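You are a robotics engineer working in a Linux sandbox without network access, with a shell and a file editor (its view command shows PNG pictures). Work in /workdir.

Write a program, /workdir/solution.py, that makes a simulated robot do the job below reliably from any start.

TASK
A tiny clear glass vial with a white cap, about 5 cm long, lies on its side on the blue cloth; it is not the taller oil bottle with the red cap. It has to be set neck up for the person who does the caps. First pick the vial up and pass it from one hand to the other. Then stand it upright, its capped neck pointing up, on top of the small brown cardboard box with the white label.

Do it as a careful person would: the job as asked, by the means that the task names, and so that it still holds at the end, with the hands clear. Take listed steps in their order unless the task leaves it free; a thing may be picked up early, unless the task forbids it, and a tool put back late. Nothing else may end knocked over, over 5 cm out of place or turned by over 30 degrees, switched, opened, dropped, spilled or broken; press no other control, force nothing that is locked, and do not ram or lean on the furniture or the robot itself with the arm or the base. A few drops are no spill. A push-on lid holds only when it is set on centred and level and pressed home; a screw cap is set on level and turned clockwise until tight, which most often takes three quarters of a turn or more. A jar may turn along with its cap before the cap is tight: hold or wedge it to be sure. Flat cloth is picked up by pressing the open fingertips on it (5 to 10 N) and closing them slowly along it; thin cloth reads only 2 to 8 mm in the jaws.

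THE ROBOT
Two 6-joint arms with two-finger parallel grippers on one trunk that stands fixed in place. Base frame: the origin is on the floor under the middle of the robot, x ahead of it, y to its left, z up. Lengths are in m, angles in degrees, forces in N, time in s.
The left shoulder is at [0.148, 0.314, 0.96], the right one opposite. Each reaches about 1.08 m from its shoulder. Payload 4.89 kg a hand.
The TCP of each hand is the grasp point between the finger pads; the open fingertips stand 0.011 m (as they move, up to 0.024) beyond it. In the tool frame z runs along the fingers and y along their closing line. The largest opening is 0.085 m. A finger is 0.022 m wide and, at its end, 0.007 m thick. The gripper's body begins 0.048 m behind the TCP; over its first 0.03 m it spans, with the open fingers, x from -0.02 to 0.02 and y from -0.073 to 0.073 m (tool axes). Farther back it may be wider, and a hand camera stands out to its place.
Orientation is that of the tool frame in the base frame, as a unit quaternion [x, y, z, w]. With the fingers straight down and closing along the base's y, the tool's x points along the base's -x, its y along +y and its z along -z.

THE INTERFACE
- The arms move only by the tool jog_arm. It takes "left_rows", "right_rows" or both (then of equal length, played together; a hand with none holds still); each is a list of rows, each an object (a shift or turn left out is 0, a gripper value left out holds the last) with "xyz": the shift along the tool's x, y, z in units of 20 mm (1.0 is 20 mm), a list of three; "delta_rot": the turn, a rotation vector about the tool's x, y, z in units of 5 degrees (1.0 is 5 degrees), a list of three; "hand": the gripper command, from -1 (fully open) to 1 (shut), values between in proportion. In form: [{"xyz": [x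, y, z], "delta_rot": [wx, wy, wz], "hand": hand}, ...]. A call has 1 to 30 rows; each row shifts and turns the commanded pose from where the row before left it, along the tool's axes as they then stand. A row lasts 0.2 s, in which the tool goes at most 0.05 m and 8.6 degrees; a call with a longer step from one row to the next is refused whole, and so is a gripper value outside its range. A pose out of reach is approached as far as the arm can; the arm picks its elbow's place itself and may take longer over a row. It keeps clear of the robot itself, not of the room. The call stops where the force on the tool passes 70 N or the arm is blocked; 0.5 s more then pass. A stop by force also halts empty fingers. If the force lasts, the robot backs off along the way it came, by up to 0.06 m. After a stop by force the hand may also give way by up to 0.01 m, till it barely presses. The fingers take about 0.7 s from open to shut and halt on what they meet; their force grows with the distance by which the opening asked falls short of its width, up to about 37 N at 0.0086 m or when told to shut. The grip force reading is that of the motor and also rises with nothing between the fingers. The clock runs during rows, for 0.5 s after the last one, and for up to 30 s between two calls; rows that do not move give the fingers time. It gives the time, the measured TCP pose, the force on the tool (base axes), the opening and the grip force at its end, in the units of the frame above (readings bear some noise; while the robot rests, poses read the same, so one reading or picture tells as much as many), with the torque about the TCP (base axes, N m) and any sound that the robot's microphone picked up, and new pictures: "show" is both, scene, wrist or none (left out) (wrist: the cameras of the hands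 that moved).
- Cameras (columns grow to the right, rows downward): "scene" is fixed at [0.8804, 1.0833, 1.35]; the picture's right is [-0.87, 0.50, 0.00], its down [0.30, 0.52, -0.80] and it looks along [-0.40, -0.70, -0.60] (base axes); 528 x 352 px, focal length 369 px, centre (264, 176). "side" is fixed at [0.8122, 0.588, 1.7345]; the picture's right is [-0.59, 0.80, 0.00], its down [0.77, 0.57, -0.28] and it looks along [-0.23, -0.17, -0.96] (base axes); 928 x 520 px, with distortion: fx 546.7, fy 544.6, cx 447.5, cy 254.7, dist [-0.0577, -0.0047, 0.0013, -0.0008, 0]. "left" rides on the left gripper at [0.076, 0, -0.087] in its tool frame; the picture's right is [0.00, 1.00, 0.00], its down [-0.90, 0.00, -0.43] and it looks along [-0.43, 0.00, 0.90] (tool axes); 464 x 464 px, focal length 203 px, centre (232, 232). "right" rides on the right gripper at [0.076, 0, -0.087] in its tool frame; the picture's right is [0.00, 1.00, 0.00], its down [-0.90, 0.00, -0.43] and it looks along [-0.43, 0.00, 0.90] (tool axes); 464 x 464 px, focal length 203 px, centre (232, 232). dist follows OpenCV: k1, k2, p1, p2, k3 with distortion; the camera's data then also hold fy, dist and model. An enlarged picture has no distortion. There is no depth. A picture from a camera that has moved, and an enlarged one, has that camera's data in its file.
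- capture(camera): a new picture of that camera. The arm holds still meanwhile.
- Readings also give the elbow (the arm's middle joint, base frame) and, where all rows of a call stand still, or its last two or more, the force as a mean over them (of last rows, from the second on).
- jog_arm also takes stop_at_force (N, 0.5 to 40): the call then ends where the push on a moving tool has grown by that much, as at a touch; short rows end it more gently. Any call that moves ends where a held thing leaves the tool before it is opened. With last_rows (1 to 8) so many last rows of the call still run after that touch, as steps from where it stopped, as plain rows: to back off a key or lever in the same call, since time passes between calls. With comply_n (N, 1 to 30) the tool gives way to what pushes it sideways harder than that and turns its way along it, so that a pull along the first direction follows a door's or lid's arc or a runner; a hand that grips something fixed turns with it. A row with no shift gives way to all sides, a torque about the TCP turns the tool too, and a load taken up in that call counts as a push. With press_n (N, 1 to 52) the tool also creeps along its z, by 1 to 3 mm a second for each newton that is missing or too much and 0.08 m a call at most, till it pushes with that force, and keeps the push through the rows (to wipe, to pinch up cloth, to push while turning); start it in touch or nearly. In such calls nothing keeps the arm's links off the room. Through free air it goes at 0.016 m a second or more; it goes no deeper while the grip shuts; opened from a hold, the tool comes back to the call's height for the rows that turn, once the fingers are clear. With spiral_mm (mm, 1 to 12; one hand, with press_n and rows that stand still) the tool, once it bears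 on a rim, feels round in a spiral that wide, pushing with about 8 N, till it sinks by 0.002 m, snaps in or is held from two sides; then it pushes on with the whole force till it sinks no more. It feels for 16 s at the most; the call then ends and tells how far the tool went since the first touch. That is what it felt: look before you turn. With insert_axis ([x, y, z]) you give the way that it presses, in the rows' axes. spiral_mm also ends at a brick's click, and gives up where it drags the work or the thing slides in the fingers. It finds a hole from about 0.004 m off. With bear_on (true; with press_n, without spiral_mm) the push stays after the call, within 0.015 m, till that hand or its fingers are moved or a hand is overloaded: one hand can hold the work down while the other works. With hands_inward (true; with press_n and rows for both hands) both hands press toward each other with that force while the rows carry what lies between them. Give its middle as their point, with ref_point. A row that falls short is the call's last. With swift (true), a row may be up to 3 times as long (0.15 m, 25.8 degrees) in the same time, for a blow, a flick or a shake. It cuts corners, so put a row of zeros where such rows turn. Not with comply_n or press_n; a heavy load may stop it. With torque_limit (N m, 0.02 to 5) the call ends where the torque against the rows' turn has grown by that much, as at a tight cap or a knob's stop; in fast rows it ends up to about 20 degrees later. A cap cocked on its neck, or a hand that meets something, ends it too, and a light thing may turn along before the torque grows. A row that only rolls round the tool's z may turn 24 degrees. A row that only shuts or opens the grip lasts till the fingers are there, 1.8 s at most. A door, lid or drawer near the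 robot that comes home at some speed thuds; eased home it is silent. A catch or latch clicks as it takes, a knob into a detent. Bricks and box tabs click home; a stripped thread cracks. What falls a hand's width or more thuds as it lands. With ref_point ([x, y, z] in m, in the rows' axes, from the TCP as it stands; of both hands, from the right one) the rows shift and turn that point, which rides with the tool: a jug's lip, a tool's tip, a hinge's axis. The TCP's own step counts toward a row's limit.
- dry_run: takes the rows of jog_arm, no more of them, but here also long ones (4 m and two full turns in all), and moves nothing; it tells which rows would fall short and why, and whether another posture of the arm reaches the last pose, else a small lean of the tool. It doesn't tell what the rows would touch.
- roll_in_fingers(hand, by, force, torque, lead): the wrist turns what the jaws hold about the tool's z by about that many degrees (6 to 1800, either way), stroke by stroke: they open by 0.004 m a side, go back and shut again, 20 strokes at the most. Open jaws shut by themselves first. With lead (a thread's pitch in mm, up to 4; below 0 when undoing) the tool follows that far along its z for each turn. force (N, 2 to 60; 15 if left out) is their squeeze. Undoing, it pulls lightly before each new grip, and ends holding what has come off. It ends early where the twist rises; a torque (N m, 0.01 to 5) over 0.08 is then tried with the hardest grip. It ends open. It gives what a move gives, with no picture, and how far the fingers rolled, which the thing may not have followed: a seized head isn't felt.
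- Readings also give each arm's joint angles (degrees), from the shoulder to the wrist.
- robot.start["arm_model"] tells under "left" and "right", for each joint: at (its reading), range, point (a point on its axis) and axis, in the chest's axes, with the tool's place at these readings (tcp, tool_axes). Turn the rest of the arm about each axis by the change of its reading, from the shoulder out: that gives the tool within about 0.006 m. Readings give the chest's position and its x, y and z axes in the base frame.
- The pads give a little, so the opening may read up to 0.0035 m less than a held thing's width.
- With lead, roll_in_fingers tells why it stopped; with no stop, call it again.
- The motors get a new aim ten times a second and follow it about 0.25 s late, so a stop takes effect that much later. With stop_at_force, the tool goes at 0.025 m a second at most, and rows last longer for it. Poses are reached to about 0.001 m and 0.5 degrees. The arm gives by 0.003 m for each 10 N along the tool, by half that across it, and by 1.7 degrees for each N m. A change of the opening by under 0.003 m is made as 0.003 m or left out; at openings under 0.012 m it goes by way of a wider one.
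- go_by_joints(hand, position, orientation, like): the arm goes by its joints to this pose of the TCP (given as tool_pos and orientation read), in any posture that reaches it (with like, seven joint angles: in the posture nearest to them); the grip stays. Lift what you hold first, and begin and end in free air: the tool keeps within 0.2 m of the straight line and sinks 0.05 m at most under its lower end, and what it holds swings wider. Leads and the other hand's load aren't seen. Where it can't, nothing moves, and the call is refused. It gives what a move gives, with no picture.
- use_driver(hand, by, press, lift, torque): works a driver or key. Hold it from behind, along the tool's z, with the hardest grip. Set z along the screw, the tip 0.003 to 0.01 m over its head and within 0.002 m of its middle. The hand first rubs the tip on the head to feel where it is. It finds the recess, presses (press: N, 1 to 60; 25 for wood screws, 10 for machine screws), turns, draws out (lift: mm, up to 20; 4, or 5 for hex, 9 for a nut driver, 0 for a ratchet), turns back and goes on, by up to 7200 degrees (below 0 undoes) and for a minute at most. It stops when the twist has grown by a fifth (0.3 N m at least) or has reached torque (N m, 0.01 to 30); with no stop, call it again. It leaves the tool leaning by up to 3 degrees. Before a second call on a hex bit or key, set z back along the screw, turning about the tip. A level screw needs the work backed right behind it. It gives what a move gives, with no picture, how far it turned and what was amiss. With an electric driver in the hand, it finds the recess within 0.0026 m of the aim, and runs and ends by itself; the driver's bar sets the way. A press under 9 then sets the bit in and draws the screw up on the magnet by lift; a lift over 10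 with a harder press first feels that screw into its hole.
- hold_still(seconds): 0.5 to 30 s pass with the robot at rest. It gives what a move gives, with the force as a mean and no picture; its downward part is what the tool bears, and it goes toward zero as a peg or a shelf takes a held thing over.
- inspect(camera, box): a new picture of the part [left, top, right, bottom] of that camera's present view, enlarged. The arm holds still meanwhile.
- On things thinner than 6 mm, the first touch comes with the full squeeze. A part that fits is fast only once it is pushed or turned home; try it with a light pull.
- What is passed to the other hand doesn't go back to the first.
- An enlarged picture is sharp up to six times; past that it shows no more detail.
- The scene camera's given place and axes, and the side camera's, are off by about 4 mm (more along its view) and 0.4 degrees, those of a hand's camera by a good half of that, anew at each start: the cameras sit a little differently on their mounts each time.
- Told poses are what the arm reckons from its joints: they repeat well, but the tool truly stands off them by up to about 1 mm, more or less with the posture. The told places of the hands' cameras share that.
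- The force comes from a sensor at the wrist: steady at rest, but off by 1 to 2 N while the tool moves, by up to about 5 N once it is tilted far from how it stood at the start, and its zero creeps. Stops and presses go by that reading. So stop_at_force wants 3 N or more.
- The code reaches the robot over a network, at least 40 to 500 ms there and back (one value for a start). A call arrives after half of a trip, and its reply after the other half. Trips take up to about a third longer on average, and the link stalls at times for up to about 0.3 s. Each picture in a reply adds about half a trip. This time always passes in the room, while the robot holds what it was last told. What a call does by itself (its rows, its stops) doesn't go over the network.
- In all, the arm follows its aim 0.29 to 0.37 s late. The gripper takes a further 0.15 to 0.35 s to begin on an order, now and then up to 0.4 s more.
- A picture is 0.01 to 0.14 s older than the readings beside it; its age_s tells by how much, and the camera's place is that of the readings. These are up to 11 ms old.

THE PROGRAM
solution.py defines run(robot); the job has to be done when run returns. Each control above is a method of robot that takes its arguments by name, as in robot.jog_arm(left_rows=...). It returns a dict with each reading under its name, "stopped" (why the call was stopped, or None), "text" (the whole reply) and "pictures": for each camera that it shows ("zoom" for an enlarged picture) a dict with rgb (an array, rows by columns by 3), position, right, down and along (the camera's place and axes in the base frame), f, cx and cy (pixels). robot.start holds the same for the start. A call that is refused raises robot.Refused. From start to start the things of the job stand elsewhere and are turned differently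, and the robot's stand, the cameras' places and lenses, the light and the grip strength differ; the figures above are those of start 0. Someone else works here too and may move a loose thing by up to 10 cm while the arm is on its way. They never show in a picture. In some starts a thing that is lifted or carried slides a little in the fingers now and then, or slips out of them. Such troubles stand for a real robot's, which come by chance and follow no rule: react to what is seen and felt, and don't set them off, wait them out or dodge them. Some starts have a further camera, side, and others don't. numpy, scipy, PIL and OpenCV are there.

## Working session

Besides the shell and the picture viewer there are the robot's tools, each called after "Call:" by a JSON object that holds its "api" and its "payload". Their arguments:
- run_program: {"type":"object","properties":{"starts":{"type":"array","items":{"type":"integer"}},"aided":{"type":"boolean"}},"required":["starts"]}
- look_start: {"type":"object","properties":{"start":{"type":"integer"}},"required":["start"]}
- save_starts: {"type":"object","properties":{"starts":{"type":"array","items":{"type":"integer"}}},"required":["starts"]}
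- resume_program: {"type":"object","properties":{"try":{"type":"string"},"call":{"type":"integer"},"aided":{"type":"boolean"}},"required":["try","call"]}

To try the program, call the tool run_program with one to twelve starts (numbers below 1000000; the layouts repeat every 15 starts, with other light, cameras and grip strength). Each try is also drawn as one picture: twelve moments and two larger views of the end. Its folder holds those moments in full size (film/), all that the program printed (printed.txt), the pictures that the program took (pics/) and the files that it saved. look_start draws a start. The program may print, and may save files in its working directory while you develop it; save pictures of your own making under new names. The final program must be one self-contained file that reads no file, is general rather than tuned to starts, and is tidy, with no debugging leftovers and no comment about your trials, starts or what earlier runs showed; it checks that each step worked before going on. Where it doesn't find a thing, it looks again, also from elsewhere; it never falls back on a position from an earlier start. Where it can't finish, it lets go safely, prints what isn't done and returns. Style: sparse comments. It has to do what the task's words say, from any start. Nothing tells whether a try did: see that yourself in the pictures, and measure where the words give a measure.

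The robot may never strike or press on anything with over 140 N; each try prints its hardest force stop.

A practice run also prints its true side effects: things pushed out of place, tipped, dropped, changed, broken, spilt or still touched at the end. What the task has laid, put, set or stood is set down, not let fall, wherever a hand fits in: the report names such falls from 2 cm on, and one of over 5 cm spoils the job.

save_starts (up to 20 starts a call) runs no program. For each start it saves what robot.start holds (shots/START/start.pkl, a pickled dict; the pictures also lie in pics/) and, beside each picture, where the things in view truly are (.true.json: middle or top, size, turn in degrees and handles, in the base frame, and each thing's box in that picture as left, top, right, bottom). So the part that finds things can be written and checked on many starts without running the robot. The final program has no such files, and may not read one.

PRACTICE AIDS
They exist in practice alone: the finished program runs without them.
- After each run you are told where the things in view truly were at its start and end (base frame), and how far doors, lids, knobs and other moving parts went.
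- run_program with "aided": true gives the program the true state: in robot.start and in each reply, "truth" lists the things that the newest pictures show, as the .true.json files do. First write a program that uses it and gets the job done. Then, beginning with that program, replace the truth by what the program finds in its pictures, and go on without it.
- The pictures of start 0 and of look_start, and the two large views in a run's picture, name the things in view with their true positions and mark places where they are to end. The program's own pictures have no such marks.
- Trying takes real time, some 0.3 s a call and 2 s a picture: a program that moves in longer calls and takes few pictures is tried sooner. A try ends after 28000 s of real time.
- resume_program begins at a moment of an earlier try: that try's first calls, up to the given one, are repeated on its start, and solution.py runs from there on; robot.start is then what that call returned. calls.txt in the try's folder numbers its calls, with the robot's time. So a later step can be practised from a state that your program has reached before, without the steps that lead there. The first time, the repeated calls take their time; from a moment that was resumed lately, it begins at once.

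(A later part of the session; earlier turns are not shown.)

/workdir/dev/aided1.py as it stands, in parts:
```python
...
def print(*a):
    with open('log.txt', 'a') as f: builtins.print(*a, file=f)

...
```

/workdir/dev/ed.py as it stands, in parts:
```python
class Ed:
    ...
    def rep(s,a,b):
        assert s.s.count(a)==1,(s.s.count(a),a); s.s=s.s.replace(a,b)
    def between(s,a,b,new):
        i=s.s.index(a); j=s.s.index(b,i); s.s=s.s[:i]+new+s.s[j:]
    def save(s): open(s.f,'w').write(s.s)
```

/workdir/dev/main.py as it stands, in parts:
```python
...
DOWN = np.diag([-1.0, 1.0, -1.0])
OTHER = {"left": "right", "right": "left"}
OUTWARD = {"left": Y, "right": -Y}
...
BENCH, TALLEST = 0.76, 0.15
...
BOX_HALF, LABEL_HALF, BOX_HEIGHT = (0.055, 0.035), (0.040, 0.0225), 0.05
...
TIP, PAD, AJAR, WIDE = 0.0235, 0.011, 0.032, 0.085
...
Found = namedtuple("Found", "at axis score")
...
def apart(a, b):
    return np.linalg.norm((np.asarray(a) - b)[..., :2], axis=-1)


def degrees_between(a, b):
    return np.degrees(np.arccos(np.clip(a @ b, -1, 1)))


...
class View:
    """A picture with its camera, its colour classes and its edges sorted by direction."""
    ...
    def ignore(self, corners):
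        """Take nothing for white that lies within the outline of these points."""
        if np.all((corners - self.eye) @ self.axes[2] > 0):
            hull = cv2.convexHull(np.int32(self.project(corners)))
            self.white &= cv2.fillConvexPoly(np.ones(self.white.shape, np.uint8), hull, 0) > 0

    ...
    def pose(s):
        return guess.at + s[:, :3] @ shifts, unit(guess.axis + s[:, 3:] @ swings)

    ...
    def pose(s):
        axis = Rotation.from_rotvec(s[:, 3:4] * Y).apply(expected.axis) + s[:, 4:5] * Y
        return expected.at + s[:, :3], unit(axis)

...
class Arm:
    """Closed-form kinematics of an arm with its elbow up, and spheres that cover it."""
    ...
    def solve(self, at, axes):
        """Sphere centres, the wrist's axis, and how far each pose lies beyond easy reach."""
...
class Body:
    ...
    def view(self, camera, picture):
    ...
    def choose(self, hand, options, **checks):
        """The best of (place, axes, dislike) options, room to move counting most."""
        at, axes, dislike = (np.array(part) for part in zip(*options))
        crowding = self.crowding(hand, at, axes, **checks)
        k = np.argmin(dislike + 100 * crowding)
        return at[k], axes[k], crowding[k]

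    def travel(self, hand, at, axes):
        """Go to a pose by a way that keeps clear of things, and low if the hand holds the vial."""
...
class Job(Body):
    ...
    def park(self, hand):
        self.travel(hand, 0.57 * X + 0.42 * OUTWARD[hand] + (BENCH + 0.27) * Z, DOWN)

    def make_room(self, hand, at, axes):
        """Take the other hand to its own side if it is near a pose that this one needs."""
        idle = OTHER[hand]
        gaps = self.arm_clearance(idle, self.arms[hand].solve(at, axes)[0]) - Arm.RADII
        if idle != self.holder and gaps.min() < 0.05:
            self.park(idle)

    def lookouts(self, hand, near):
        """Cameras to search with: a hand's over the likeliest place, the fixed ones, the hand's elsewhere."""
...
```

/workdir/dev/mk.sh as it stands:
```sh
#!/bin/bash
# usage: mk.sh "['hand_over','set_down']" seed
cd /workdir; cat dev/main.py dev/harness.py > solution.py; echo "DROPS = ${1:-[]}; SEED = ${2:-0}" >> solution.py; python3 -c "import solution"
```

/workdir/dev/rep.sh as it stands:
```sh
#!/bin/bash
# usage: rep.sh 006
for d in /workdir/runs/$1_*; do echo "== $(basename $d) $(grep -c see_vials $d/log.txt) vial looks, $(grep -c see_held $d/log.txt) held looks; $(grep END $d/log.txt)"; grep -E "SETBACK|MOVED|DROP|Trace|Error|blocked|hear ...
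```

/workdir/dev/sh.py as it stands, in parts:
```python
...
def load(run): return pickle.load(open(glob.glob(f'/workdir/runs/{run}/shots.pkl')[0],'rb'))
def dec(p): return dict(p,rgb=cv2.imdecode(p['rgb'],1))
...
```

View /workdir/runs/015_start55/film.png

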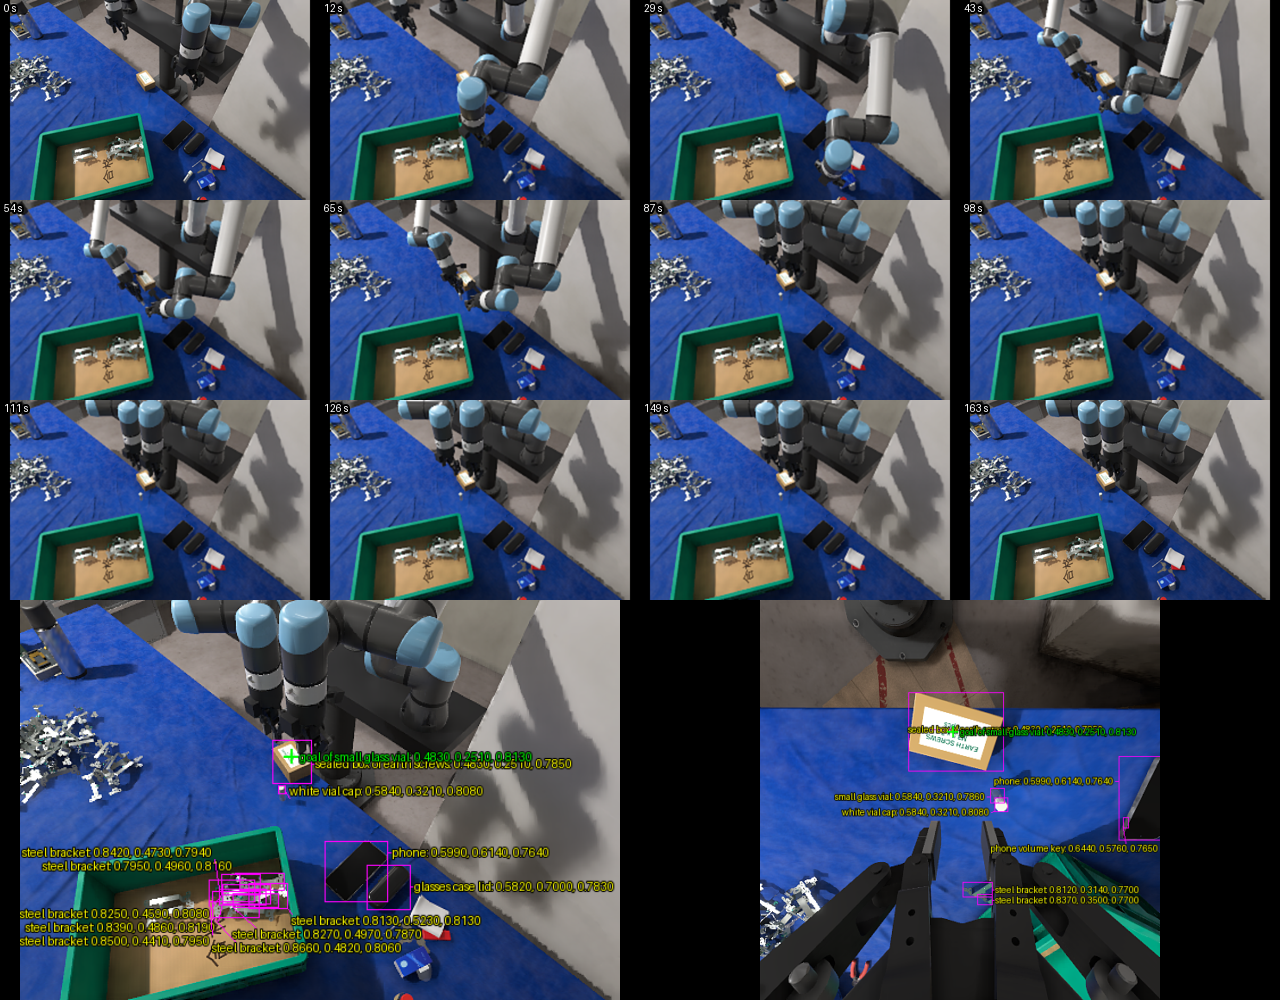

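```bash
cd /workdir; cat dev/ed.py; python3 dev/sh.py /tmp/a.png 3 460 015_start54:11,21,25 015_start55:15,18,9
```

```text
class Ed:
    def __init__(s,f='/workdir/dev/main.py'): s.f=f; s.s=open(f).read()
    def rep(s,a,b):
        assert s.s.count(a)==1,(s.s.count(a),a); s.s=s.s.replace(a,b)
    def between(s,a,b,new):
        i=s.s.index(a); j=s.s.index(b,i); s.s=s.s[:i]+new+s.s[j:]
    def save(s): open(s.f,'w').write(s.s)
```

View /tmp/a.png

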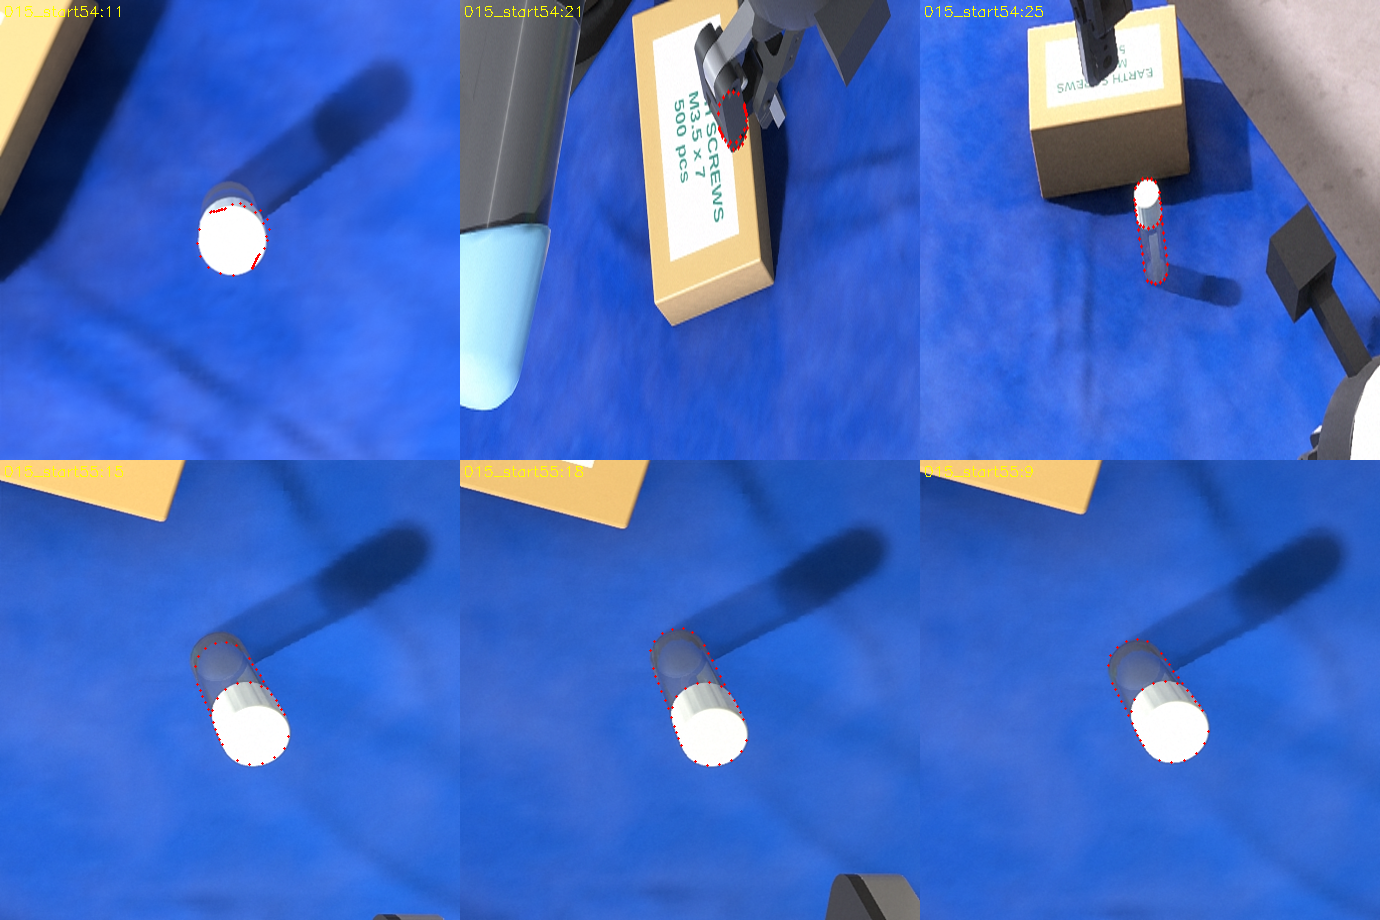

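```bash
cd /workdir/dev; cp main.py main_v5.py; cat > e20.py <<'E'
from ed import Ed
e=Ed()
e.rep('''    favour = 0.25 * np.maximum(cloth_around, at[:, 2] > BENCH + BOX_HEIGHT)
''','''    leaning = axis[:, 2] * apart(axis, Z)
    favour = 0.25 * np.maximum(cloth_around, at[:, 2] > BENCH + BOX_HEIGHT) - 0.4 * leaning
''')
e.rep('''        for hand, sign in product(OTHER, (-1, 1)):
            at, axes = self.pose(hand)
            faces = sign * (self.state[hand + "_grip_width"] / 2 + np.array([0, 0.009]))
            view.ignore(at + np.array(list(product((-PAD, PAD), faces, (-0.03, 0.011)))) @ axes.T)
''','''        doubt = np.array([-0.01, 0.01]) * (camera not in OTHER)
        for hand, sign in product(OTHER, (-1, 1)):
            at, axes = self.pose(hand)
            faces = sign * (self.state[hand + "_grip_width"] / 2 + doubt + [0, 0.009])
            view.ignore(at + np.array(list(product(doubt + [-PAD, PAD], faces, doubt + [-0.03, 0.011]))) @ axes.T)
''')
e.between('''    def park(self, hand):''','''    def lookouts(''','''    def make_room(self, hand, at, axes):
        """Take the other hand toward its own side if it is near a pose that this one needs, or above it."""
        idle = OTHER[hand]
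        needed = np.concatenate([self.arms[hand].solve(at + up * Z, axes)[0] for up in (0, 0.08)])

        def gap(*pose):
            return np.min(cdist(self.arms[idle].solve(*pose)[0], needed) - Arm.RADII[:, None] - np.tile(Arm.RADII, 2))

        if idle == self.holder or gap(*self.pose(idle)) > 0.05:
            return
        spots = [x * X + y * OUTWARD[idle] + (BENCH + 0.27) * Z
                 for x, y in product(np.arange(0.5, 0.85, 0.06), np.arange(0.25, 0.9, 0.06))]
        options = [(spot, DOWN, apart(spot, self.pose(idle)[0]) - 20 * min(gap(spot, DOWN), 0.11)) for spot in spots]
        self.travel(idle, *self.choose(idle, options)[:2])

''')
e.save()
E
python3 e20.py; grep -n "park" main.py; cat t7.py; awk 'length>120' main.py
```

```text
from sh import *
R=[];FP=[]
for f in sorted(glob.glob('../runs/0*/shots.pkl')):
    D=pickle.load(open(f,'rb'))
    if not isinstance(D,dict): continue
    for i,s in enumerate(D['shots'][:150]):
        if s['kind']!='vial' or s['high'][1]-s['low'][1]>0.2 or not s['truth']: continue
        v=View(dec(s['pics'][0])); c,a,t=s['truth']
        F=see_vials(v,s['low']-0.02,s['high']+0.02,s['box'] and Found(*s['box']),8,0.015)
        FP.append((round(float(max([x.score for x in F if np.linalg.norm(np.cross(unit(x.at-v.eye),c-v.eye))>0.04],default=0)),2),f[8:-10],i))
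        if t>80 and F and apart(F[0].at,c)<0.02 and a@a>.5:
            good=max([x.score for x in F if x.axis@a>0.9],default=0); bad=max([x.score for x in F if x.axis@a<0.5]+[refine(v,rate_vial,Found(F[0].at+0.004*a,-a,0)).score])
            R.append((round(float(good-bad),2),round(float(good),2),f[8:-10],i,[np.round(x.axis,1).tolist() for x in F[1:2]]))
print(len(R),*sorted(R)[:10],sep='\n');print(sorted(FP)[-8:])
```

```bash
cd /workdir/dev; cat > t10.py <<'E'
from sh import *
import main_v5
R=[]
for f in sorted(glob.glob('../runs/0*/shots.pkl')):
    D=pickle.load(open(f,'rb'))
    if not isinstance(D,dict): continue
    for i,s in enumerate(D['shots'][:150]):
        if s['kind']!='vial' or s['high'][1]-s['low'][1]>0.2 or not s['truth']: continue
        c,a,t=s['truth']
        if t>30 or not (np.all(c[:2]>s['low']+0.01) and np.all(c[:2]<s['high']-0.01)): continue
        v=View(dec(s['pics'][0])); o=[]
        for M in (main_v5.see_vials,see_vials):
            F=M(v,s['low'],s['high'],s['box'] and Found(*s['box']),4,0.015)
            o.append((round(float(F[0].score),2),round(float(degrees_between(F[0].axis,Z)),1),round(float(np.linalg.norm(F[0].at-c))*1000,1)) if F else None)
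        print(f[8:-10],i,t,round(c[2],3),*o)
E
python3 t10.py
```

```text
005_start0 19 0 0.836 (0.87, 0.8, 2.3) (0.87, 0.8, 2.3)
005_start1 8 0 0.836 (0.93, 0.6, 2.4) (0.93, 0.6, 2.4)
006_start17 12 0 0.836 (0.92, 0.4, 1.7) (0.92, 0.4, 1.7)
006_start21 8 0 0.836 (0.96, 0.1, 0.5) (0.96, 0.1, 0.5)
006_start25 10 0 0.836 (0.88, 0.3, 2.7) (0.88, 0.3, 2.7)
006_start28 9 0 0.836 (0.93, 0.2, 3.1) (0.93, 0.2, 3.1)
006_start33 14 0 0.836 (0.87, 0.7, 2.1) (0.87, 0.7, 2.1)
008_start77719 11 0 0.836 (0.87, 0.4, 0.8) (0.87, 0.4, 0.8)
009_start1007 10 0 0.836 (0.89, 0.0, 1.8) (0.86, 1.3, 3.4)
009_start29 12 0 0.836 (0.93, 1.2, 3.3) (0.93, 1.2, 3.3)
009_start30508 12 0 0.836 (0.89, 0.6, 0.9) (0.89, 0.6, 0.9)
009_start33 13 0 0.836 (0.9, 0.4, 1.7) (0.9, 0.4, 1.7)
009_start4441 11 0 0.836 (0.9, 0.4, 1.8) (0.9, 0.4, 1.8)
009_start512 10 0 0.836 (0.88, 0.5, 2.0) (0.88, 0.5, 2.0)
010_start40 15 0 0.836 (0.81, 1.0, 1.4) (0.81, 1.0, 1.4)
010_start41 13 0 0.836 (0.91, 0.6, 2.1) (0.91, 0.6, 2.1)
010_start42 13 0 0.836 (0.89, 0.9, 2.9) (0.89, 0.9, 2.9)
010_start43 14 0 0.836 (0.93, 0.1, 2.8) (0.93, 0.1, 2.8)
011_start45 13 0 0.836 (0.91, 0.9, 1.7) (0.91, 0.9, 1.7)
011_start46 10 0 0.786 (0.95, 0.2, 2.0) (0.95, 0.2, 2.0)
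011_start46 11 0 0.786 (0.89, 4.7, 0.8) (0.89, 4.7, 0.8)
011_start46 12 0 0.786 (0.89, 4.4, 1.1) (0.89, 4.4, 1.1)
011_start46 14 0 0.786 (0.92, 0.6, 1.9) (0.92, 0.6, 1.9)
011_start46 15 0 0.786 (0.87, 4.7, 0.9) (0.87, 4.7, 0.9)
011_start46 16 0 0.786 (0.87, 5.8, 2.1) (0.87, 5.8, 2.1)
011_start46 18 0 0.786 (0.75, 3.5, 1.3) (0.96, 0.5, 3.2)
011_start46 19 0 0.786 (0.9, 5.0, 1.2) (0.9, 5.0, 1.2)
011_start46 21 0 0.786 (0.95, 0.2, 2.4) (0.95, 0.2, 2.4)
011_start46 22 0 0.786 (0.89, 5.1, 1.5) (0.89, 4.9, 1.3)
011_start46 23 0 0.786 (0.91, 5.0, 1.1) (0.91, 5.0, 1.1)
011_start46 25 0 0.786 (0.97, 0.5, 2.4) (0.97, 0.5, 2.4)
011_start46 26 0 0.786 (0.89, 4.5, 1.1) (0.89, 4.5, 1.1)
011_start46 28 0 0.786 (0.95, 0.3, 3.4) (0.95, 0.3, 3.4)
011_start46 29 0 0.786 (0.89, 5.0, 0.6) (0.89, 5.0, 0.6)
011_start46 30 0 0.786 (0.9, 4.5, 0.9) (0.9, 4.5, 0.9)
011_start46 32 0 0.786 (0.96, 0.2, 2.2) (0.96, 0.2, 2.2)
011_start46 33 0 0.786 (0.89, 4.9, 0.8) (0.89, 4.9, 0.8)
011_start46 34 0 0.786 (0.88, 4.5, 0.4) (0.88, 4.5, 0.4)
011_start46 35 0 0.786 (0.86, 5.6, 1.9) (0.86, 5.5, 1.7)
011_start46 37 0 0.786 (0.95, 0.3, 2.8) (0.95, 0.3, 2.8)
011_start46 38 0 0.786 (0.9, 4.8, 0.6) (0.9, 4.8, 0.6)
011_start46 39 0 0.786 (0.9, 5.0, 1.1) (0.9, 5.0, 1.1)
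011_start46 41 0 0.786 (0.97, 0.4, 2.0) (0.97, 0.4, 2.0)
011_start46 42 0 0.786 (0.89, 4.6, 0.4) (0.89, 4.6, 0.4)
011_start46 43 0 0.786 (0.9, 4.2, 1.0) (0.9, 4.2, 1.0)
012_start44 12 13 0.787 (0.86, 11.9, 0.9) (0.86, 11.9, 0.9)
012_start44 25 13 0.787 (0.67, 11.2, 2.2) (0.67, 11.2, 2.2)
012_start44 26 13 0.787 (0.57, 7.2, 6.3) (0.59, 5.6, 4.6)
012_start44 29 13 0.787 (0.93, 12.2, 1.5) (0.93, 12.2, 1.5)
012_start44 34 13 0.787 (0.87, 7.9, 1.9) (0.69, 6.0, 7.6)
012_start44 37 13 0.787 (0.86, 8.2, 1.5) (0.86, 8.2, 1.5)
012_start44 39 13 0.787 (0.93, 11.3, 1.8) (0.93, 11.3, 1.8)
012_start44 43 13 0.787 (0.92, 9.3, 1.9) (0.92, 9.3, 1.9)
012_start44 44 13 0.787 (0.56, 10.4, 3.6) (0.56, 10.4, 3.6)
012_start44 62 13 0.787 (0.54, 11.2, 1.9) (0.54, 11.2, 1.9)
012_start44 64 13 0.787 (0.87, 12.6, 0.3) (0.87, 12.6, 0.3)
012_start44 66 13 0.787 (0.86, 8.1, 1.8) (0.86, 8.1, 1.8)
012_start44 72 13 0.787 (0.94, 12.6, 1.0) (0.94, 12.6, 1.0)
012_start44 80 13 0.787 (0.94, 11.7, 1.2) (0.94, 11.7, 1.2)
012_start44 83 13 0.787 (0.93, 11.8, 1.4) (0.93, 11.8, 1.4)
012_start44 112 13 0.787 (0.53, 6.9, 6.0) (0.53, 6.9, 6.0)
012_start44 114 13 0.787 (0.59, 11.3, 3.2) (0.59, 11.3, 3.2)
012_start44 126 13 0.787 (0.94, 12.1, 1.3) (0.94, 12.1, 1.3)
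012_start44 138 13 0.787 (0.95, 12.5, 1.0) (0.95, 12.5, 1.0)
012_start44 139 13 0.787 (0.93, 12.4, 1.0) (0.93, 12.4, 1.0)
012_start44 141 13 0.787 (0.87, 7.7, 1.9) (0.87, 7.7, 1.9)
012_start44 143 13 0.787 (0.87, 7.7, 1.5) (0.88, 7.6, 1.6)
012_start44 146 13 0.787 (0.86, 6.8, 1.7) (0.86, 7.0, 1.9)
012_start46 18 0 0.836 (0.93, 0.6, 2.3) (0.93, 0.6, 2.3)
013_start44 10 0 0.786 (0.93, 0.3, 1.0) (0.93, 0.3, 1.0)
013_start44 12 0 0.786 (0.94, 0.5, 1.0) (0.94, 0.5, 1.0)
013_start44 19 0 0.836 (0.94, 0.2, 1.4) (0.94, 0.2, 1.4)
014_start47 10 0 0.836 (0.9, 1.1, 2.0) (0.9, 1.1, 2.0)
014_start48 13 0 0.836 (0.88, 0.1, 0.9) (0.88, 0.1, 0.9)
014_start49 11 0 0.836 (0.89, 0.3, 1.3) (0.89, 0.3, 1.3)
014_start50 13 0 0.836 (0.94, 0.3, 0.4) (0.94, 0.3, 0.4)
014_start51 10 0 0.836 (0.95, 0.1, 2.0) (0.95, 0.1, 2.0)
014_start52 11 0 0.836 (0.9, 0.9, 2.1) (0.9, 0.9, 2.1)
015_start53 13 0 0.836 (0.9, 0.2, 1.3) (0.9, 0.2, 1.3)
015_start54 11 0 0.786 (0.57, 8.1, 3.8) (0.87, 1.2, 2.3)
015_start54 25 0 0.786 (0.88, 0.3, 3.3) (0.88, 0.3, 3.3)
015_start54 27 0 0.786 (0.97, 0.2, 1.5) (0.97, 0.2, 1.5)
015_start54 33 0 0.836 (0.93, 0.5, 2.8) (0.93, 0.5, 2.8)
015_start55 9 0 0.786 (0.97, 0.2, 0.9) (0.97, 0.2, 0.9)
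015_start55 12 0 0.786 (0.97, 0.3, 1.2) (0.97, 0.3, 1.2)
015_start55 15 0 0.786 (0.9, 5.5, 1.8) (0.99, 0.4, 1.3)
015_start55 18 0 0.786 (0.98, 0.3, 1.1) (0.98, 0.3, 1.1)
015_start55 21 0 0.786 (0.95, 0.3, 1.7) (0.95, 0.3, 1.7)
015_start55 24 0 0.786 (0.96, 0.1, 1.5) (0.96, 0.1, 1.5)
015_start55 27 0 0.786 (0.98, 0.3, 1.2) (0.98, 0.3, 1.2)
015_start55 30 0 0.786 (0.98, 0.5, 1.4) (0.98, 0.5, 1.4)
015_start55 33 0 0.786 (0.98, 0.5, 1.2) (0.98, 0.5, 1.2)
015_start56 19 0 0.836 (0.89, 0.6, 3.1) (0.89, 0.6, 3.1)
```

```bash
cd /workdir; dev/mk.sh "['set_down']" 3
```

```text
(no output)
```

Call:
{"api": "run_program", "payload": {"starts": [55], "aided": true}}

```text
start 55: the program ran to its end; ended at 120 s after 81 calls; force stops 0; side effects: none; picture: runs/016_start55/film.png
truly, at the start (base frame, m): small glass vial middle [0.721, 0.776, 0.768], turned 95.0 degrees; sealed box of earth screws middle [0.483, 0.251, 0.785], turned -104.0 degrees; phone middle [0.599, 0.614, 0.764], turned -90.0 degrees; glasses case lid middle [0.582, 0.7, 0.783], turned to -0.0 degrees (shut 0.0, open 115.0); glasses case middle [0.582, 0.7, 0.767], turned -91.0 degrees; steel bracket middle [0.795, 0.496, 0.816], turned -44.0 degrees; cotton swab middle [0.64, 0.768, 0.762], turned 170.0 degrees; steel bracket middle [0.813, 0.523, 0.813], turned -31.0 degrees; folded tissue middle [0.567, 0.811, 0.766], its own corners [[0.526, 0.839, 0.76], [0.525, 0.837, 0.761], [0.525, 0.835, 0.761], [0.529, 0.84, 0.762]], 27% lying open; padlock key middle [0.626, 0.788, 0.761], turned to 0.0 degrees (shut -35.0, open 35.0); steel bracket middle [0.825, 0.459, 0.808], turned -74.0 degrees; white vial cap middle [0.699, 0.774, 0.768], turned 95.0 degrees; steel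 bracket middle [0.839, 0.486, 0.819], turned -34.0 degrees; key bunch middle [0.622, 0.812, 0.763], turned -90.0 degrees; door key middle [0.652, 0.802, 0.761], turned to -0.0 degrees (shut -35.0, open 35.0); steel bracket middle [0.827, 0.497, 0.787], turned -41.0 degrees
truly, at the end (base frame, m): small glass vial middle [0.484, 0.251, 0.836], turned 157.0 degrees; sealed box of earth screws middle [0.483, 0.251, 0.785], turned -104.0 degrees; white vial cap middle [0.484, 0.251, 0.858], turned 157.0 degrees; phone middle [0.599, 0.614, 0.764], turned -90.0 degrees; steel bracket middle [0.795, 0.496, 0.816], turned -44.0 degrees; steel bracket middle [0.825, 0.459, 0.808], turned -74.0 degrees; glasses case lid middle [0.582, 0.7, 0.783], turned to -0.0 degrees (shut 0.0, open 115.0); steel bracket middle [0.812, 0.314, 0.77], turned -45.0 degrees; steel bracket middle [0.813, 0.523, 0.813], turned -31.0 degrees; steel bracket middle [0.837, 0.35, 0.77], turned 136.0 degrees; steel bracket middle [0.827, 0.497, 0.787], turned -41.0 degrees; steel bracket middle [0.839, 0.486, 0.819], turned -34.0 degrees; steel bracket middle [0.842, 0.473, 0.794], turned -36.0 degrees; steel bracket middle [0.85, 0.441, 0.795], turned -28.0 degrees; steel bracket middle [0.866, 0.482, 0.806], turned -25.0 degrees; steel bracket middle [0.853, 0.516, 0.788], turned -50.0 degrees
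truly, parts that move: glasses case lid turns from 0 (shut) to 115 (open) degrees: -0 at the start, -0 to -0 on the way, -0 at the end; padlock key turns from -35 (shut) to 35 (open) degrees: 0 at the start, 0 to 0 on the way, 0 at the end; door key turns from -35 (shut) to 35 (open) degrees: -0 at the start, -0 to -0 on the way, -0 at the end; locker key turns from -35 (shut) to 35 (open) degrees: -0 at the start, -0 to -0 on the way, -0 at the end; red key fob turns from -35 (shut) to 35 (open) degrees: 0 at the start, 0 to 0 on the way, 0 at the end; phone volume key slides from 0 (shut) to 1 (open) mm: -0 at the start, -0 to -0 on the way, -0 at the end; phone power key slides from 0 (shut) to 1 (open) mm: -0 at the start, -0 to -0 on the way, -0 at the end
Setback: the vial slipped out of the fingers.
Done: the vial was passed from hand to hand and stands cap up on the box.
```

```bash
cd /workdir; dev/rep.sh 016; sed -n '/DROP/,$p' runs/016_start55/log.txt | cut -c1-150 | head -30
```

```text
== 016_start55 7 vial looks, 2 held looks; END ([1.0, 0.0, 51.0], 0)
### DROP right [0.5675, 0.3131, 0.8463] (array([0.57 , 0.327, 0.786]), array([0., 0., 1.]), 0)
SETBACK the vial slipped out of the fingers
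### DROP right [0.5675, 0.3131, 0.8463] (array([0.57 , 0.327, 0.786]), array([0., 0., 1.]), 0)
SETBACK the vial slipped out of the fingers
regroup  edge 0.454 vial ([0.57, 0.327, 0.786], [0.0, 0.0, 1.0])
    jog left 7 t 65.2 [0.6153, 0.4384, 0.9002] w 0.032 F [-1.5, 0.6, 0.9] el [0.2049, 0.502] None 
    jog right 1 t 66.6 [0.5675, 0.3131, 0.8462] w 0.032 F [0.5, -0.8, 0.2] el [0.3139, -0.1848] None 
    jog right 7 t 68.9 [0.5676, 0.3135, 0.9003] w 0.032 F [0.2, -0.7, -0.4] el [0.3021, -0.1953] None 
attempt  edge 0.454 vial ([0.57, 0.327, 0.786], [0.0, 0.0, 1.0])
    jog right 1 t 70.7 [0.5676, 0.3136, 0.9001] w 0.0848 F [0.2, -0.6, -0.4] el [0.3021, -0.1953] None 
find_vial right edge 0.454 vial ([0.57, 0.327, 0.786], [0.0, 0.0, 1.0])
    jog right 6 t 72.7 [0.5576, 0.2635, 0.9597] w 0.0848 F [0.1, 0.2, 0.0] el [0.298, -0.174] None 
  see_vials #8 0.9s wide [0.5687, 0.3267, 0.7875] [0.02, 0.0, 1.0] 0.82 [0.58, 0.57, 0.54, 0.39, 0.35] ERR [-1.3, -0.3, 1.5]
  see_vials #9 0.2s zoom [0.5693, 0.327, 0.7867] [-0.01, -0.01, 1.0] 0.97 [0.37, 0.31, 0.24] ERR [-0.7, 0.0, 0.7]
  see_box #10 0.2s [0.4823, 0.2507, 0.8101] [0.25, 0.97, 0.0] 0.84 ERR [-0.7, -0.3, 0.1]
pick_up right edge 0.454 vial ([0.57, 0.327, 0.786], [0.0, 0.0, 1.0])
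    jog right 1 t 77.0 [0.5576, 0.2636, 0.9599] w 0.032 F [0.2, 0.1, 0.1] el [0.2989, -0.173] None 
    jog left 23 t 83.2 [0.4997, 0.5502, 1.0291] w 0.032 F [0.1, -0.5, -0.4] el [0.0329, 0.3929] None 
    jog right 6 t 85.8 [0.5693, 0.3267, 0.8724] w 0.032 F [-0.3, 0.2, 0.6] el [0.326, -0.122] None 
  see_vials #11 0.2s zoom [0.5696, 0.3273, 0.7854] [-0.0, -0.0, 1.0] 0.97 [0.33, 0.26, 0.25] ERR [-0.4, 0.3, -0.6]
    jog right 2 t 87.9 [0.5686, 0.3272, 0.8614] w 0.032 F [-0.2, -0.4, 0.1] el [0.3261, -0.121] None 
    jog right 10 t 90.7 [0.5701, 0.3278, 0.8156] w 0.032 F [-0.1, 0.2, 0.8] el [0.3282, -0.119] None 
    jog right 4 t 92.3 [0.5692, 0.3271, 0.8112] w 0.032 F [-0.3, 0.1, 0.4] el [0.328, -0.12] None 
    jog right 1 t 93.9 [0.5695, 0.3268, 0.811] w 0.0168 F [-0.6, 0.3, 0.6] el [0.329, -0.1199] None 
    jog right 6 t 95.9 [0.5693, 0.327, 0.8509] w 0.0168 F [0.2, -0.2, 0.0] el [0.3278, -0.1211] None 
set_down  edge 0.454 vial ([0.57, 0.327, 0.826], [0.0, 0.0, 1.0])
  see_box #12 0.2s [0.4825, 0.2541, 0.812] [0.25, 0.97, 0.0] 0.69 ERR [-0.5, 3.1, 2.0]
    jog right 7 t 99.2 [0.4826, 0.2531, 0.8859] w 0.0168 F [0.7, 0.4, 0.4] el [0.262, -0.184] None 
    jog left 20 t 104.0 [0.5211, 0.3989, 0.8726] w 0.032 F [-1.5, 0.7, 0.5] el [0.1792, 0.4819] None 
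  see_box #13 0.2s [0.4831, 0.251, 0.8101] [0.25, 0.97, 0.0] 0.82 ERR [0.1, 0.0, 0.1]
  see_held #14 0.7s [0.0003, 0.0001, 0.0249] [0.02, -0.0, -1.0] 0.80 ERR ([-0.4, 0.4, -0.1], 'tilt 1.2 true 0')
    jog right 3 t 107.8 [0.4836, 0.2516, 0.8712] w 0.0168 F [-0.2, 0.4, 0.1] el [0.2669, -0.1811] None 
```

```bash
cd /workdir; ls runs | tail -3; grep -n "def make_room" -A 16 dev/main.py; dev/mk.sh "['set_down','hand_over']" 5
```

```text
015_start55
015_start56
016_start55
636:    def make_room(self, hand, at, axes):
637-        """Take the other hand toward its own side if it is near a pose that this one needs, or above it."""
638-        idle = OTHER[hand]
639-        needed = np.concatenate([self.arms[hand].solve(at + up * Z, axes)[0] for up in (0, 0.08)])
640-
641-        def gap(*pose):
642-            return np.min(cdist(self.arms[idle].solve(*pose)[0], needed) - Arm.RADII[:, None] - np.tile(Arm.RADII, 2))
643-
644-        if idle == self.holder or gap(*self.pose(idle)) > 0.05:
645-            return
646-        spots = [x * X + y * OUTWARD[idle] + (BENCH + 0.27) * Z
647-                 for x, y in product(np.arange(0.5, 0.85, 0.06), np.arange(0.25, 0.9, 0.06))]
648-        options = [(spot, DOWN, apart(spot, self.pose(idle)[0]) - 20 * min(gap(spot, DOWN), 0.11)) for spot in spots]
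649-        self.travel(idle, *self.choose(idle, options)[:2])
650-
651-    def lookouts(self, hand, near):
652-        """Cameras to search with: a hand's over the likeliest place, the fixed ones, the hand's elsewhere."""
```

Call:
{"api": "run_program", "payload": {"starts": [57,58,59,60,62], "aided": true}}

```text
start 57: the program ran to its end; ended at 191 s after 107 calls; force stops 0; side effects: none; picture: runs/017_start57/film.png
truly, at the start (base frame, m): small glass vial middle [0.721, 0.776, 0.768], turned 95.0 degrees; sealed box of earth screws middle [0.549, 0.222, 0.785], turned 39.0 degrees; glasses case lid middle [0.581, 0.7, 0.783], turned to -0.0 degrees (shut 0.0, open 115.0); glasses case middle [0.581, 0.7, 0.767], turned -90.0 degrees; phone middle [0.599, 0.614, 0.764], turned -89.0 degrees; folded tissue middle [0.566, 0.812, 0.766], its own corners [[0.526, 0.839, 0.76], [0.525, 0.837, 0.761], [0.525, 0.835, 0.761], [0.529, 0.84, 0.762]], 27% lying open; cotton swab middle [0.639, 0.768, 0.762], turned 170.0 degrees; padlock key middle [0.625, 0.788, 0.761], turned to 0.0 degrees (shut -35.0, open 35.0); key bunch middle [0.622, 0.812, 0.763], turned -90.0 degrees; red key fob middle [0.591, 0.847, 0.764], turned to 0.0 degrees (shut -35.0, open 35.0); door key middle [0.652, 0.802, 0.761], turned to -0.0 degrees (shut -35.0, open 35.0); locker key middle [0.628, 0.84, 0.761], turned to -0.0 degrees (shut -35.0, open 35.0); white vial cap middle [0.699, 0.774, 0.768], turned 95.0 degrees; steel bracket middle [0.85, -0.071, 0.781], turned -157.0 degrees; plaster box middle [0.68, 0.855, 0.77], turned -111.0 degrees; steel bracket middle [0.832, -0.112, 0.774], turned -50.0 degrees
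truly, at the end (base frame, m): small glass vial middle [0.55, 0.222, 0.836], turned 79.0 degrees; sealed box of earth screws middle [0.549, 0.222, 0.785], turned 39.0 degrees; white vial cap middle [0.55, 0.222, 0.858], turned 79.0 degrees; phone middle [0.599, 0.614, 0.764], turned -89.0 degrees; steel bracket middle [0.795, 0.496, 0.816], turned -44.0 degrees; steel bracket middle [0.812, 0.314, 0.77], turned -45.0 degrees; steel bracket middle [0.825, 0.459, 0.808], turned -74.0 degrees; steel bracket middle [0.836, 0.35, 0.77], turned 136.0 degrees; steel bracket middle [0.813, 0.523, 0.813], turned -31.0 degrees; steel bracket middle [0.827, 0.497, 0.787], turned -41.0 degrees; steel bracket middle [0.839, 0.486, 0.819], turned -34.0 degrees; steel bracket middle [0.85, 0.441, 0.795], turned -28.0 degrees; steel bracket middle [0.842, 0.473, 0.794], turned -36.0 degrees; glasses case lid middle [0.581, 0.7, 0.783], turned to -0.0 degrees (shut 0.0, open 115.0); steel bracket middle [0.866, 0.482, 0.806], turned -25.0 degrees; glasses case middle [0.581, 0.7, 0.767], turned -90.0 degrees
truly, parts that move: glasses case lid turns from 0 (shut) to 115 (open) degrees: -0 at the start, -0 to -0 on the way, -0 at the end; padlock key turns from -35 (shut) to 35 (open) degrees: 0 at the start, 0 to 0 on the way, 0 at the end; red key fob turns from -35 (shut) to 35 (open) degrees: 0 at the start, 0 to 0 on the way, 0 at the end; door key turns from -35 (shut) to 35 (open) degrees: -0 at the start, -0 to -0 on the way, -0 at the end; locker key turns from -35 (shut) to 35 (open) degrees: -0 at the start, -0 to -0 on the way, -0 at the end; phone power key slides from 0 (shut) to 1 (open) mm: -0 at the start, -0 to -0 on the way, -0 at the end; phone volume key slides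 from 0 (shut) to 1 (open) mm: -0 at the start, -0 to -0 on the way, -0 at the end
Setback: the vial slipped out of the fingers.
Done: the vial was passed from hand to hand and stands cap up on the box.

start 58: the program ran to its end; ended at 101 s after 81 calls; force stops 0; side effects: none; picture: runs/017_start58/film.png
truly, at the start (base frame, m): small glass vial middle [0.721, 0.726, 0.768], turned 95.0 degrees; sealed box of earth screws middle [0.506, 0.182, 0.785], turned 38.0 degrees; steel bracket middle [0.85, -0.121, 0.781], turned -157.0 degrees; steel bracket middle [0.857, -0.147, 0.802], turned -140.0 degrees; steel bracket middle [0.832, -0.162, 0.774], turned -50.0 degrees; phone middle [0.599, 0.564, 0.764], turned -89.0 degrees; glasses case lid middle [0.581, 0.65, 0.783], turned to -0.0 degrees (shut 0.0, open 115.0); steel bracket middle [0.869, -0.161, 0.78], turned -176.0 degrees; glasses case middle [0.581, 0.65, 0.767], turned -90.0 degrees; steel bracket middle [0.884, -0.18, 0.793], turned -23.0 degrees; steel bracket middle [0.893, -0.137, 0.77], turned -107.0 degrees; steel bracket middle [0.812, 0.264, 0.77], turned -45.0 degrees
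truly, at the end (base frame, m): small glass vial middle [0.507, 0.184, 0.836], turned 155.0 degrees; sealed box of earth screws middle [0.506, 0.182, 0.785], turned 38.0 degrees; white vial cap middle [0.507, 0.184, 0.858], turned 155.0 degrees; phone middle [0.599, 0.564, 0.764], turned -89.0 degrees; steel bracket middle [0.795, 0.446, 0.816], turned -44.0 degrees; steel bracket middle [0.812, 0.264, 0.77], turned -45.0 degrees; steel bracket middle [0.825, 0.409, 0.808], turned -74.0 degrees; glasses case lid middle [0.581, 0.65, 0.783], turned to -0.0 degrees (shut 0.0, open 115.0); glasses case middle [0.581, 0.65, 0.767], turned -90.0 degrees; steel bracket middle [0.813, 0.473, 0.813], turned -31.0 degrees; steel bracket middle [0.836, 0.3, 0.77], turned 136.0 degrees; steel bracket middle [0.827, 0.447, 0.787], turned -41.0 degrees; steel bracket middle [0.839, 0.436, 0.819], turned -34.0 degrees; steel bracket middle [0.842, 0.423, 0.794], turned -36.0 degrees; steel bracket middle [0.85, 0.391, 0.795], turned -28.0 degrees; steel bracket middle [0.866, 0.432, 0.806], turned -25.0 degrees
truly, parts that move: glasses case lid turns from 0 (shut) to 115 (open) degrees: -0 at the start, -0 to -0 on the way, -0 at the end; door key turns from -35 (shut) to 35 (open) degrees: -0 at the start, -0 to -0 on the way, -0 at the end; padlock key turns from -35 (shut) to 35 (open) degrees: 0 at the start, 0 to 0 on the way, 0 at the end; locker key turns from -35 (shut) to 35 (open) degrees: -0 at the start, -0 to -0 on the way, -0 at the end; red key fob turns from -35 (shut) to 35 (open) degrees: 0 at the start, 0 to 0 on the way, 0 at the end; phone volume key slides from 0 (shut) to 1 (open) mm: -0 at the start, -0 to -0 on the way, -0 at the end
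Setback: the vial slipped out of the fingers.
Done: the vial was passed from hand to hand and stands cap up on the box.

start 59: the program ran to its end; ended at 103 s after 81 calls; force stops 0; side effects: none; picture: runs/017_start59/film.png
truly, at the start (base frame, m): small glass vial middle [0.671, 0.726, 0.768], turned 95.0 degrees; sealed box of earth screws middle [0.594, 0.007, 0.785], turned 59.0 degrees; glasses case lid middle [0.532, 0.65, 0.783], turned to -0.0 degrees (shut 0.0, open 115.0); phone middle [0.549, 0.564, 0.764], turned -90.0 degrees; glasses case middle [0.532, 0.65, 0.767], turned -91.0 degrees; cotton swab middle [0.59, 0.718, 0.762], turned 170.0 degrees; folded tissue middle [0.517, 0.761, 0.766], its own corners [[0.476, 0.789, 0.76], [0.475, 0.787, 0.761], [0.475, 0.785, 0.761], [0.479, 0.79, 0.762]], 27% lying open; padlock key middle [0.576, 0.738, 0.761], turned to 0.0 degrees (shut -35.0, open 35.0); key bunch middle [0.572, 0.762, 0.763], turned -90.0 degrees; white vial cap middle [0.649, 0.724, 0.768], turned 95.0 degrees; door key middle [0.602, 0.752, 0.761], turned to -0.0 degrees (shut -35.0, open 35.0); steel bracket middle [0.8, -0.122, 0.781], turned -157.0 degrees; steel bracket middle [0.807, -0.148, 0.802], turned -140.0 degrees; red key fob middle [0.541, 0.797, 0.764], turned to 0.0 degrees (shut -35.0, open 35.0); locker key middle [0.578, 0.789, 0.761], turned to -0.0 degrees (shut -35.0, open 35.0); steel bracket middle [0.782, -0.162, 0.774], turned -50.0 degrees
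truly, at the end (base frame, m): small glass vial middle [0.594, 0.007, 0.836], turned 154.0 degrees; sealed box of earth screws middle [0.594, 0.007, 0.785], turned 59.0 degrees; white vial cap middle [0.594, 0.007, 0.858], turned 154.0 degrees; steel bracket middle [0.762, 0.264, 0.77], turned -45.0 degrees; steel bracket middle [0.787, 0.3, 0.77], turned 136.0 degrees; steel bracket middle [0.775, 0.409, 0.808], turned -74.0 degrees; steel bracket middle [0.8, 0.391, 0.795], turned -28.0 degrees; steel bracket middle [0.745, 0.446, 0.816], turned -44.0 degrees; steel bracket middle [0.8, -0.122, 0.781], turned -157.0 degrees; steel bracket middle [0.807, -0.148, 0.802], turned -140.0 degrees; steel bracket middle [0.792, 0.423, 0.794], turned -36.0 degrees; steel bracket middle [0.789, 0.436, 0.819], turned -34.0 degrees; steel bracket middle [0.782, -0.162, 0.774], turned -50.0 degrees; steel bracket middle [0.777, 0.447, 0.787], turned -41.0 degrees; steel bracket middle [0.816, 0.432, 0.806], turned -25.0 degrees; steel bracket middle [0.763, 0.473, 0.813], turned -31.0 degrees
truly, parts that move: glasses case lid turns from 0 (shut) to 115 (open) degrees: -0 at the start, -0 to -0 on the way, -0 at the end; padlock key turns from -35 (shut) to 35 (open) degrees: 0 at the start, 0 to 0 on the way, 0 at the end; door key turns from -35 (shut) to 35 (open) degrees: -0 at the start, -0 to -0 on the way, -0 at the end; red key fob turns from -35 (shut) to 35 (open) degrees: 0 at the start, 0 to 0 on the way, 0 at the end; locker key turns from -35 (shut) to 35 (open) degrees: -0 at the start, -0 to -0 on the way, -0 at the end
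Setback: the vial slipped out of the fingers.
Done: the vial was passed from hand to hand and stands cap up on the box.

start 60: the program ran to its end; ended at 209 s after 150 calls; force stops 0; side effects: none; picture: runs/017_start60/film.png
truly, at the start (base frame, m): small glass vial middle [0.771, 0.726, 0.768], turned 95.0 degrees; sealed box of earth screws middle [0.542, 0.191, 0.785], turned 6.0 degrees; phone middle [0.649, 0.564, 0.764], turned -89.0 degrees; steel bracket middle [0.862, 0.264, 0.77], turned -45.0 degrees; glasses case lid middle [0.631, 0.65, 0.783], turned to -0.0 degrees (shut 0.0, open 115.0); glasses case middle [0.631, 0.65, 0.767], turned -90.0 degrees; steel bracket middle [0.886, 0.3, 0.77], turned 136.0 degrees; steel bracket middle [0.9, -0.121, 0.781], turned -157.0 degrees
truly, at the end (base frame, m): small glass vial middle [0.574, 0.238, 0.796], turned 162.0 degrees; sealed box of earth screws middle [0.542, 0.191, 0.785], turned 6.0 degrees; white vial cap middle [0.574, 0.238, 0.818], turned 162.0 degrees; steel bracket middle [0.845, 0.446, 0.816], turned -44.0 degrees; phone middle [0.649, 0.564, 0.764], turned -89.0 degrees; steel bracket middle [0.863, 0.473, 0.813], turned -31.0 degrees; steel bracket middle [0.875, 0.409, 0.808], turned -74.0 degrees; steel bracket middle [0.889, 0.436, 0.819], turned -34.0 degrees; steel bracket middle [0.877, 0.447, 0.787], turned -41.0 degrees; steel bracket middle [0.892, 0.423, 0.794], turned -36.0 degrees; steel bracket middle [0.9, 0.391, 0.795], turned -28.0 degrees; steel bracket middle [0.916, 0.432, 0.806], turned -25.0 degrees; steel bracket middle [0.862, 0.264, 0.77], turned -45.0 degrees; steel bracket middle [0.903, 0.466, 0.788], turned -50.0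 degrees; steel bracket middle [0.886, 0.3, 0.77], turned 136.0 degrees; glasses case lid middle [0.631, 0.65, 0.783], turned to -0.0 degrees (shut 0.0, open 115.0)
truly, parts that move: glasses case lid turns from 0 (shut) to 115 (open) degrees: -0 at the start, -0 to -0 on the way, -0 at the end; door key turns from -35 (shut) to 35 (open) degrees: -0 at the start, -0 to -0 on the way, -0 at the end; padlock key turns from -35 (shut) to 35 (open) degrees: 0 at the start, 0 to 0 on the way, 0 at the end; locker key turns from -35 (shut) to 35 (open) degrees: -0 at the start, -0 to -0 on the way, -0 at the end; red key fob turns from -35 (shut) to 35 (open) degrees: 0 at the start, 0 to 0 on the way, 0 at the end; phone volume key slides from 0 (shut) to 1 (open) mm: -0 at the start, -0 to -0 on the way, -0 at the end
Setback: the vial slipped out of the fingers.
Setback: the hand met something beside the vial.
Setback: the vial is no longer where it was.
Setback: the vial is no longer where it was.
Setback: the vial is no longer where it was.
Setback: the vial is no longer where it was.
Setback: the vial is no longer where it was.
Setback: the hand met something beside the vial.
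Setback: the vial is no longer where it was.
Setback: the vial is no longer where it was.
Not done: standing the vial on the box.

start 62: the program ran to its end; ended at 159 s after 148 calls; force stops 0; side effects: none; picture: runs/017_start62/film.png
truly, at the start (base frame, m): small glass vial middle [0.771, 0.726, 0.768], turned 95.0 degrees; sealed box of earth screws middle [0.55, 0.181, 0.785], turned -70.0 degrees; steel bracket middle [0.9, -0.121, 0.781], turned -157.0 degrees; phone middle [0.649, 0.564, 0.764], turned -89.0 degrees; steel bracket middle [0.882, -0.162, 0.774], turned -50.0 degrees; steel bracket middle [0.907, -0.147, 0.802], turned -140.0 degrees; glasses case lid middle [0.631, 0.65, 0.783], turned to -0.0 degrees (shut 0.0, open 115.0); glasses case middle [0.631, 0.65, 0.767], turned -90.0 degrees; steel bracket middle [0.919, -0.161, 0.78], turned -176.0 degrees; steel bracket middle [0.862, 0.264, 0.77], turned -45.0 degrees
truly, at the end (base frame, m): small glass vial middle [0.759, 0.604, 0.772], turned 102.0 degrees; sealed box of earth screws middle [0.55, 0.181, 0.785], turned -70.0 degrees; white vial cap middle [0.738, 0.597, 0.776], turned 102.0 degrees; phone volume key middle [0.694, 0.526, 0.765], slid to -0.0 (shut 0.0, open 0.001); steel bracket middle [0.863, 0.473, 0.813], turned -31.0 degrees; glasses case lid middle [0.631, 0.65, 0.783], turned to -0.0 degrees (shut 0.0, open 115.0); phone middle [0.649, 0.564, 0.764], turned -89.0 degrees; phone power key middle [0.665, 0.526, 0.765], slid to -0.0 (shut 0.0, open 0.001); cotton swab middle [0.689, 0.718, 0.762], turned 170.0 degrees; steel bracket middle [0.845, 0.446, 0.816], turned -44.0 degrees; glasses case middle [0.631, 0.65, 0.767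], turned -90.0 degrees; door key middle [0.702, 0.752, 0.761], turned to -0.0 degrees (shut -35.0, open 35.0); padlock key middle [0.675, 0.738, 0.761], turned to 0.0 degrees (shut -35.0, open 35.0); red bottle cap middle [0.814, 0.822, 0.86], turned 14.0 degrees; steel bracket middle [0.877, 0.447, 0.787], turned -41.0 degrees; steel bracket middle [0.889, 0.436, 0.819], turned -34.0 degrees
truly, parts that move: glasses case lid turns from 0 (shut) to 115 (open) degrees: -0 at the start, -0 to -0 on the way, -0 at the end; door key turns from -35 (shut) to 35 (open) degrees: -0 at the start, -0 to -0 on the way, -0 at the end; padlock key turns from -35 (shut) to 35 (open) degrees: 0 at the start, 0 to 0 on the way, 0 at the end; locker key turns from -35 (shut) to 35 (open) degrees: -0 at the start, -0 to -0 on the way, -0 at the end; red key fob turns from -35 (shut) to 35 (open) degrees: 0 at the start, 0 to 0 on the way, 0 at the end; phone volume key slides from 0 (shut) to 1 (open) mm: -0 at the start, -0 to -0 on the way, -0 at the end; phone power key slides from 0 (shut) to 1 (open) mm: -0 at the start, -0 to -0 on the way, -0 at the end
Setback: the vial slipped out of the fingers.
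Setback: the vial is no longer where it was.
Setback: the vial is no longer where it was.
Setback: the vial is no longer where it was.
Setback: the vial is no longer where it was.
Setback: the hand met something beside the vial.
Setback: the vial is no longer where it was.
Setback: the vial is no longer where it was.
Setback: the vial is no longer where it was.
Setback: the vial is no longer where it was.
Not done: passing the vial to the other hand, and standing the vial on the box.
```

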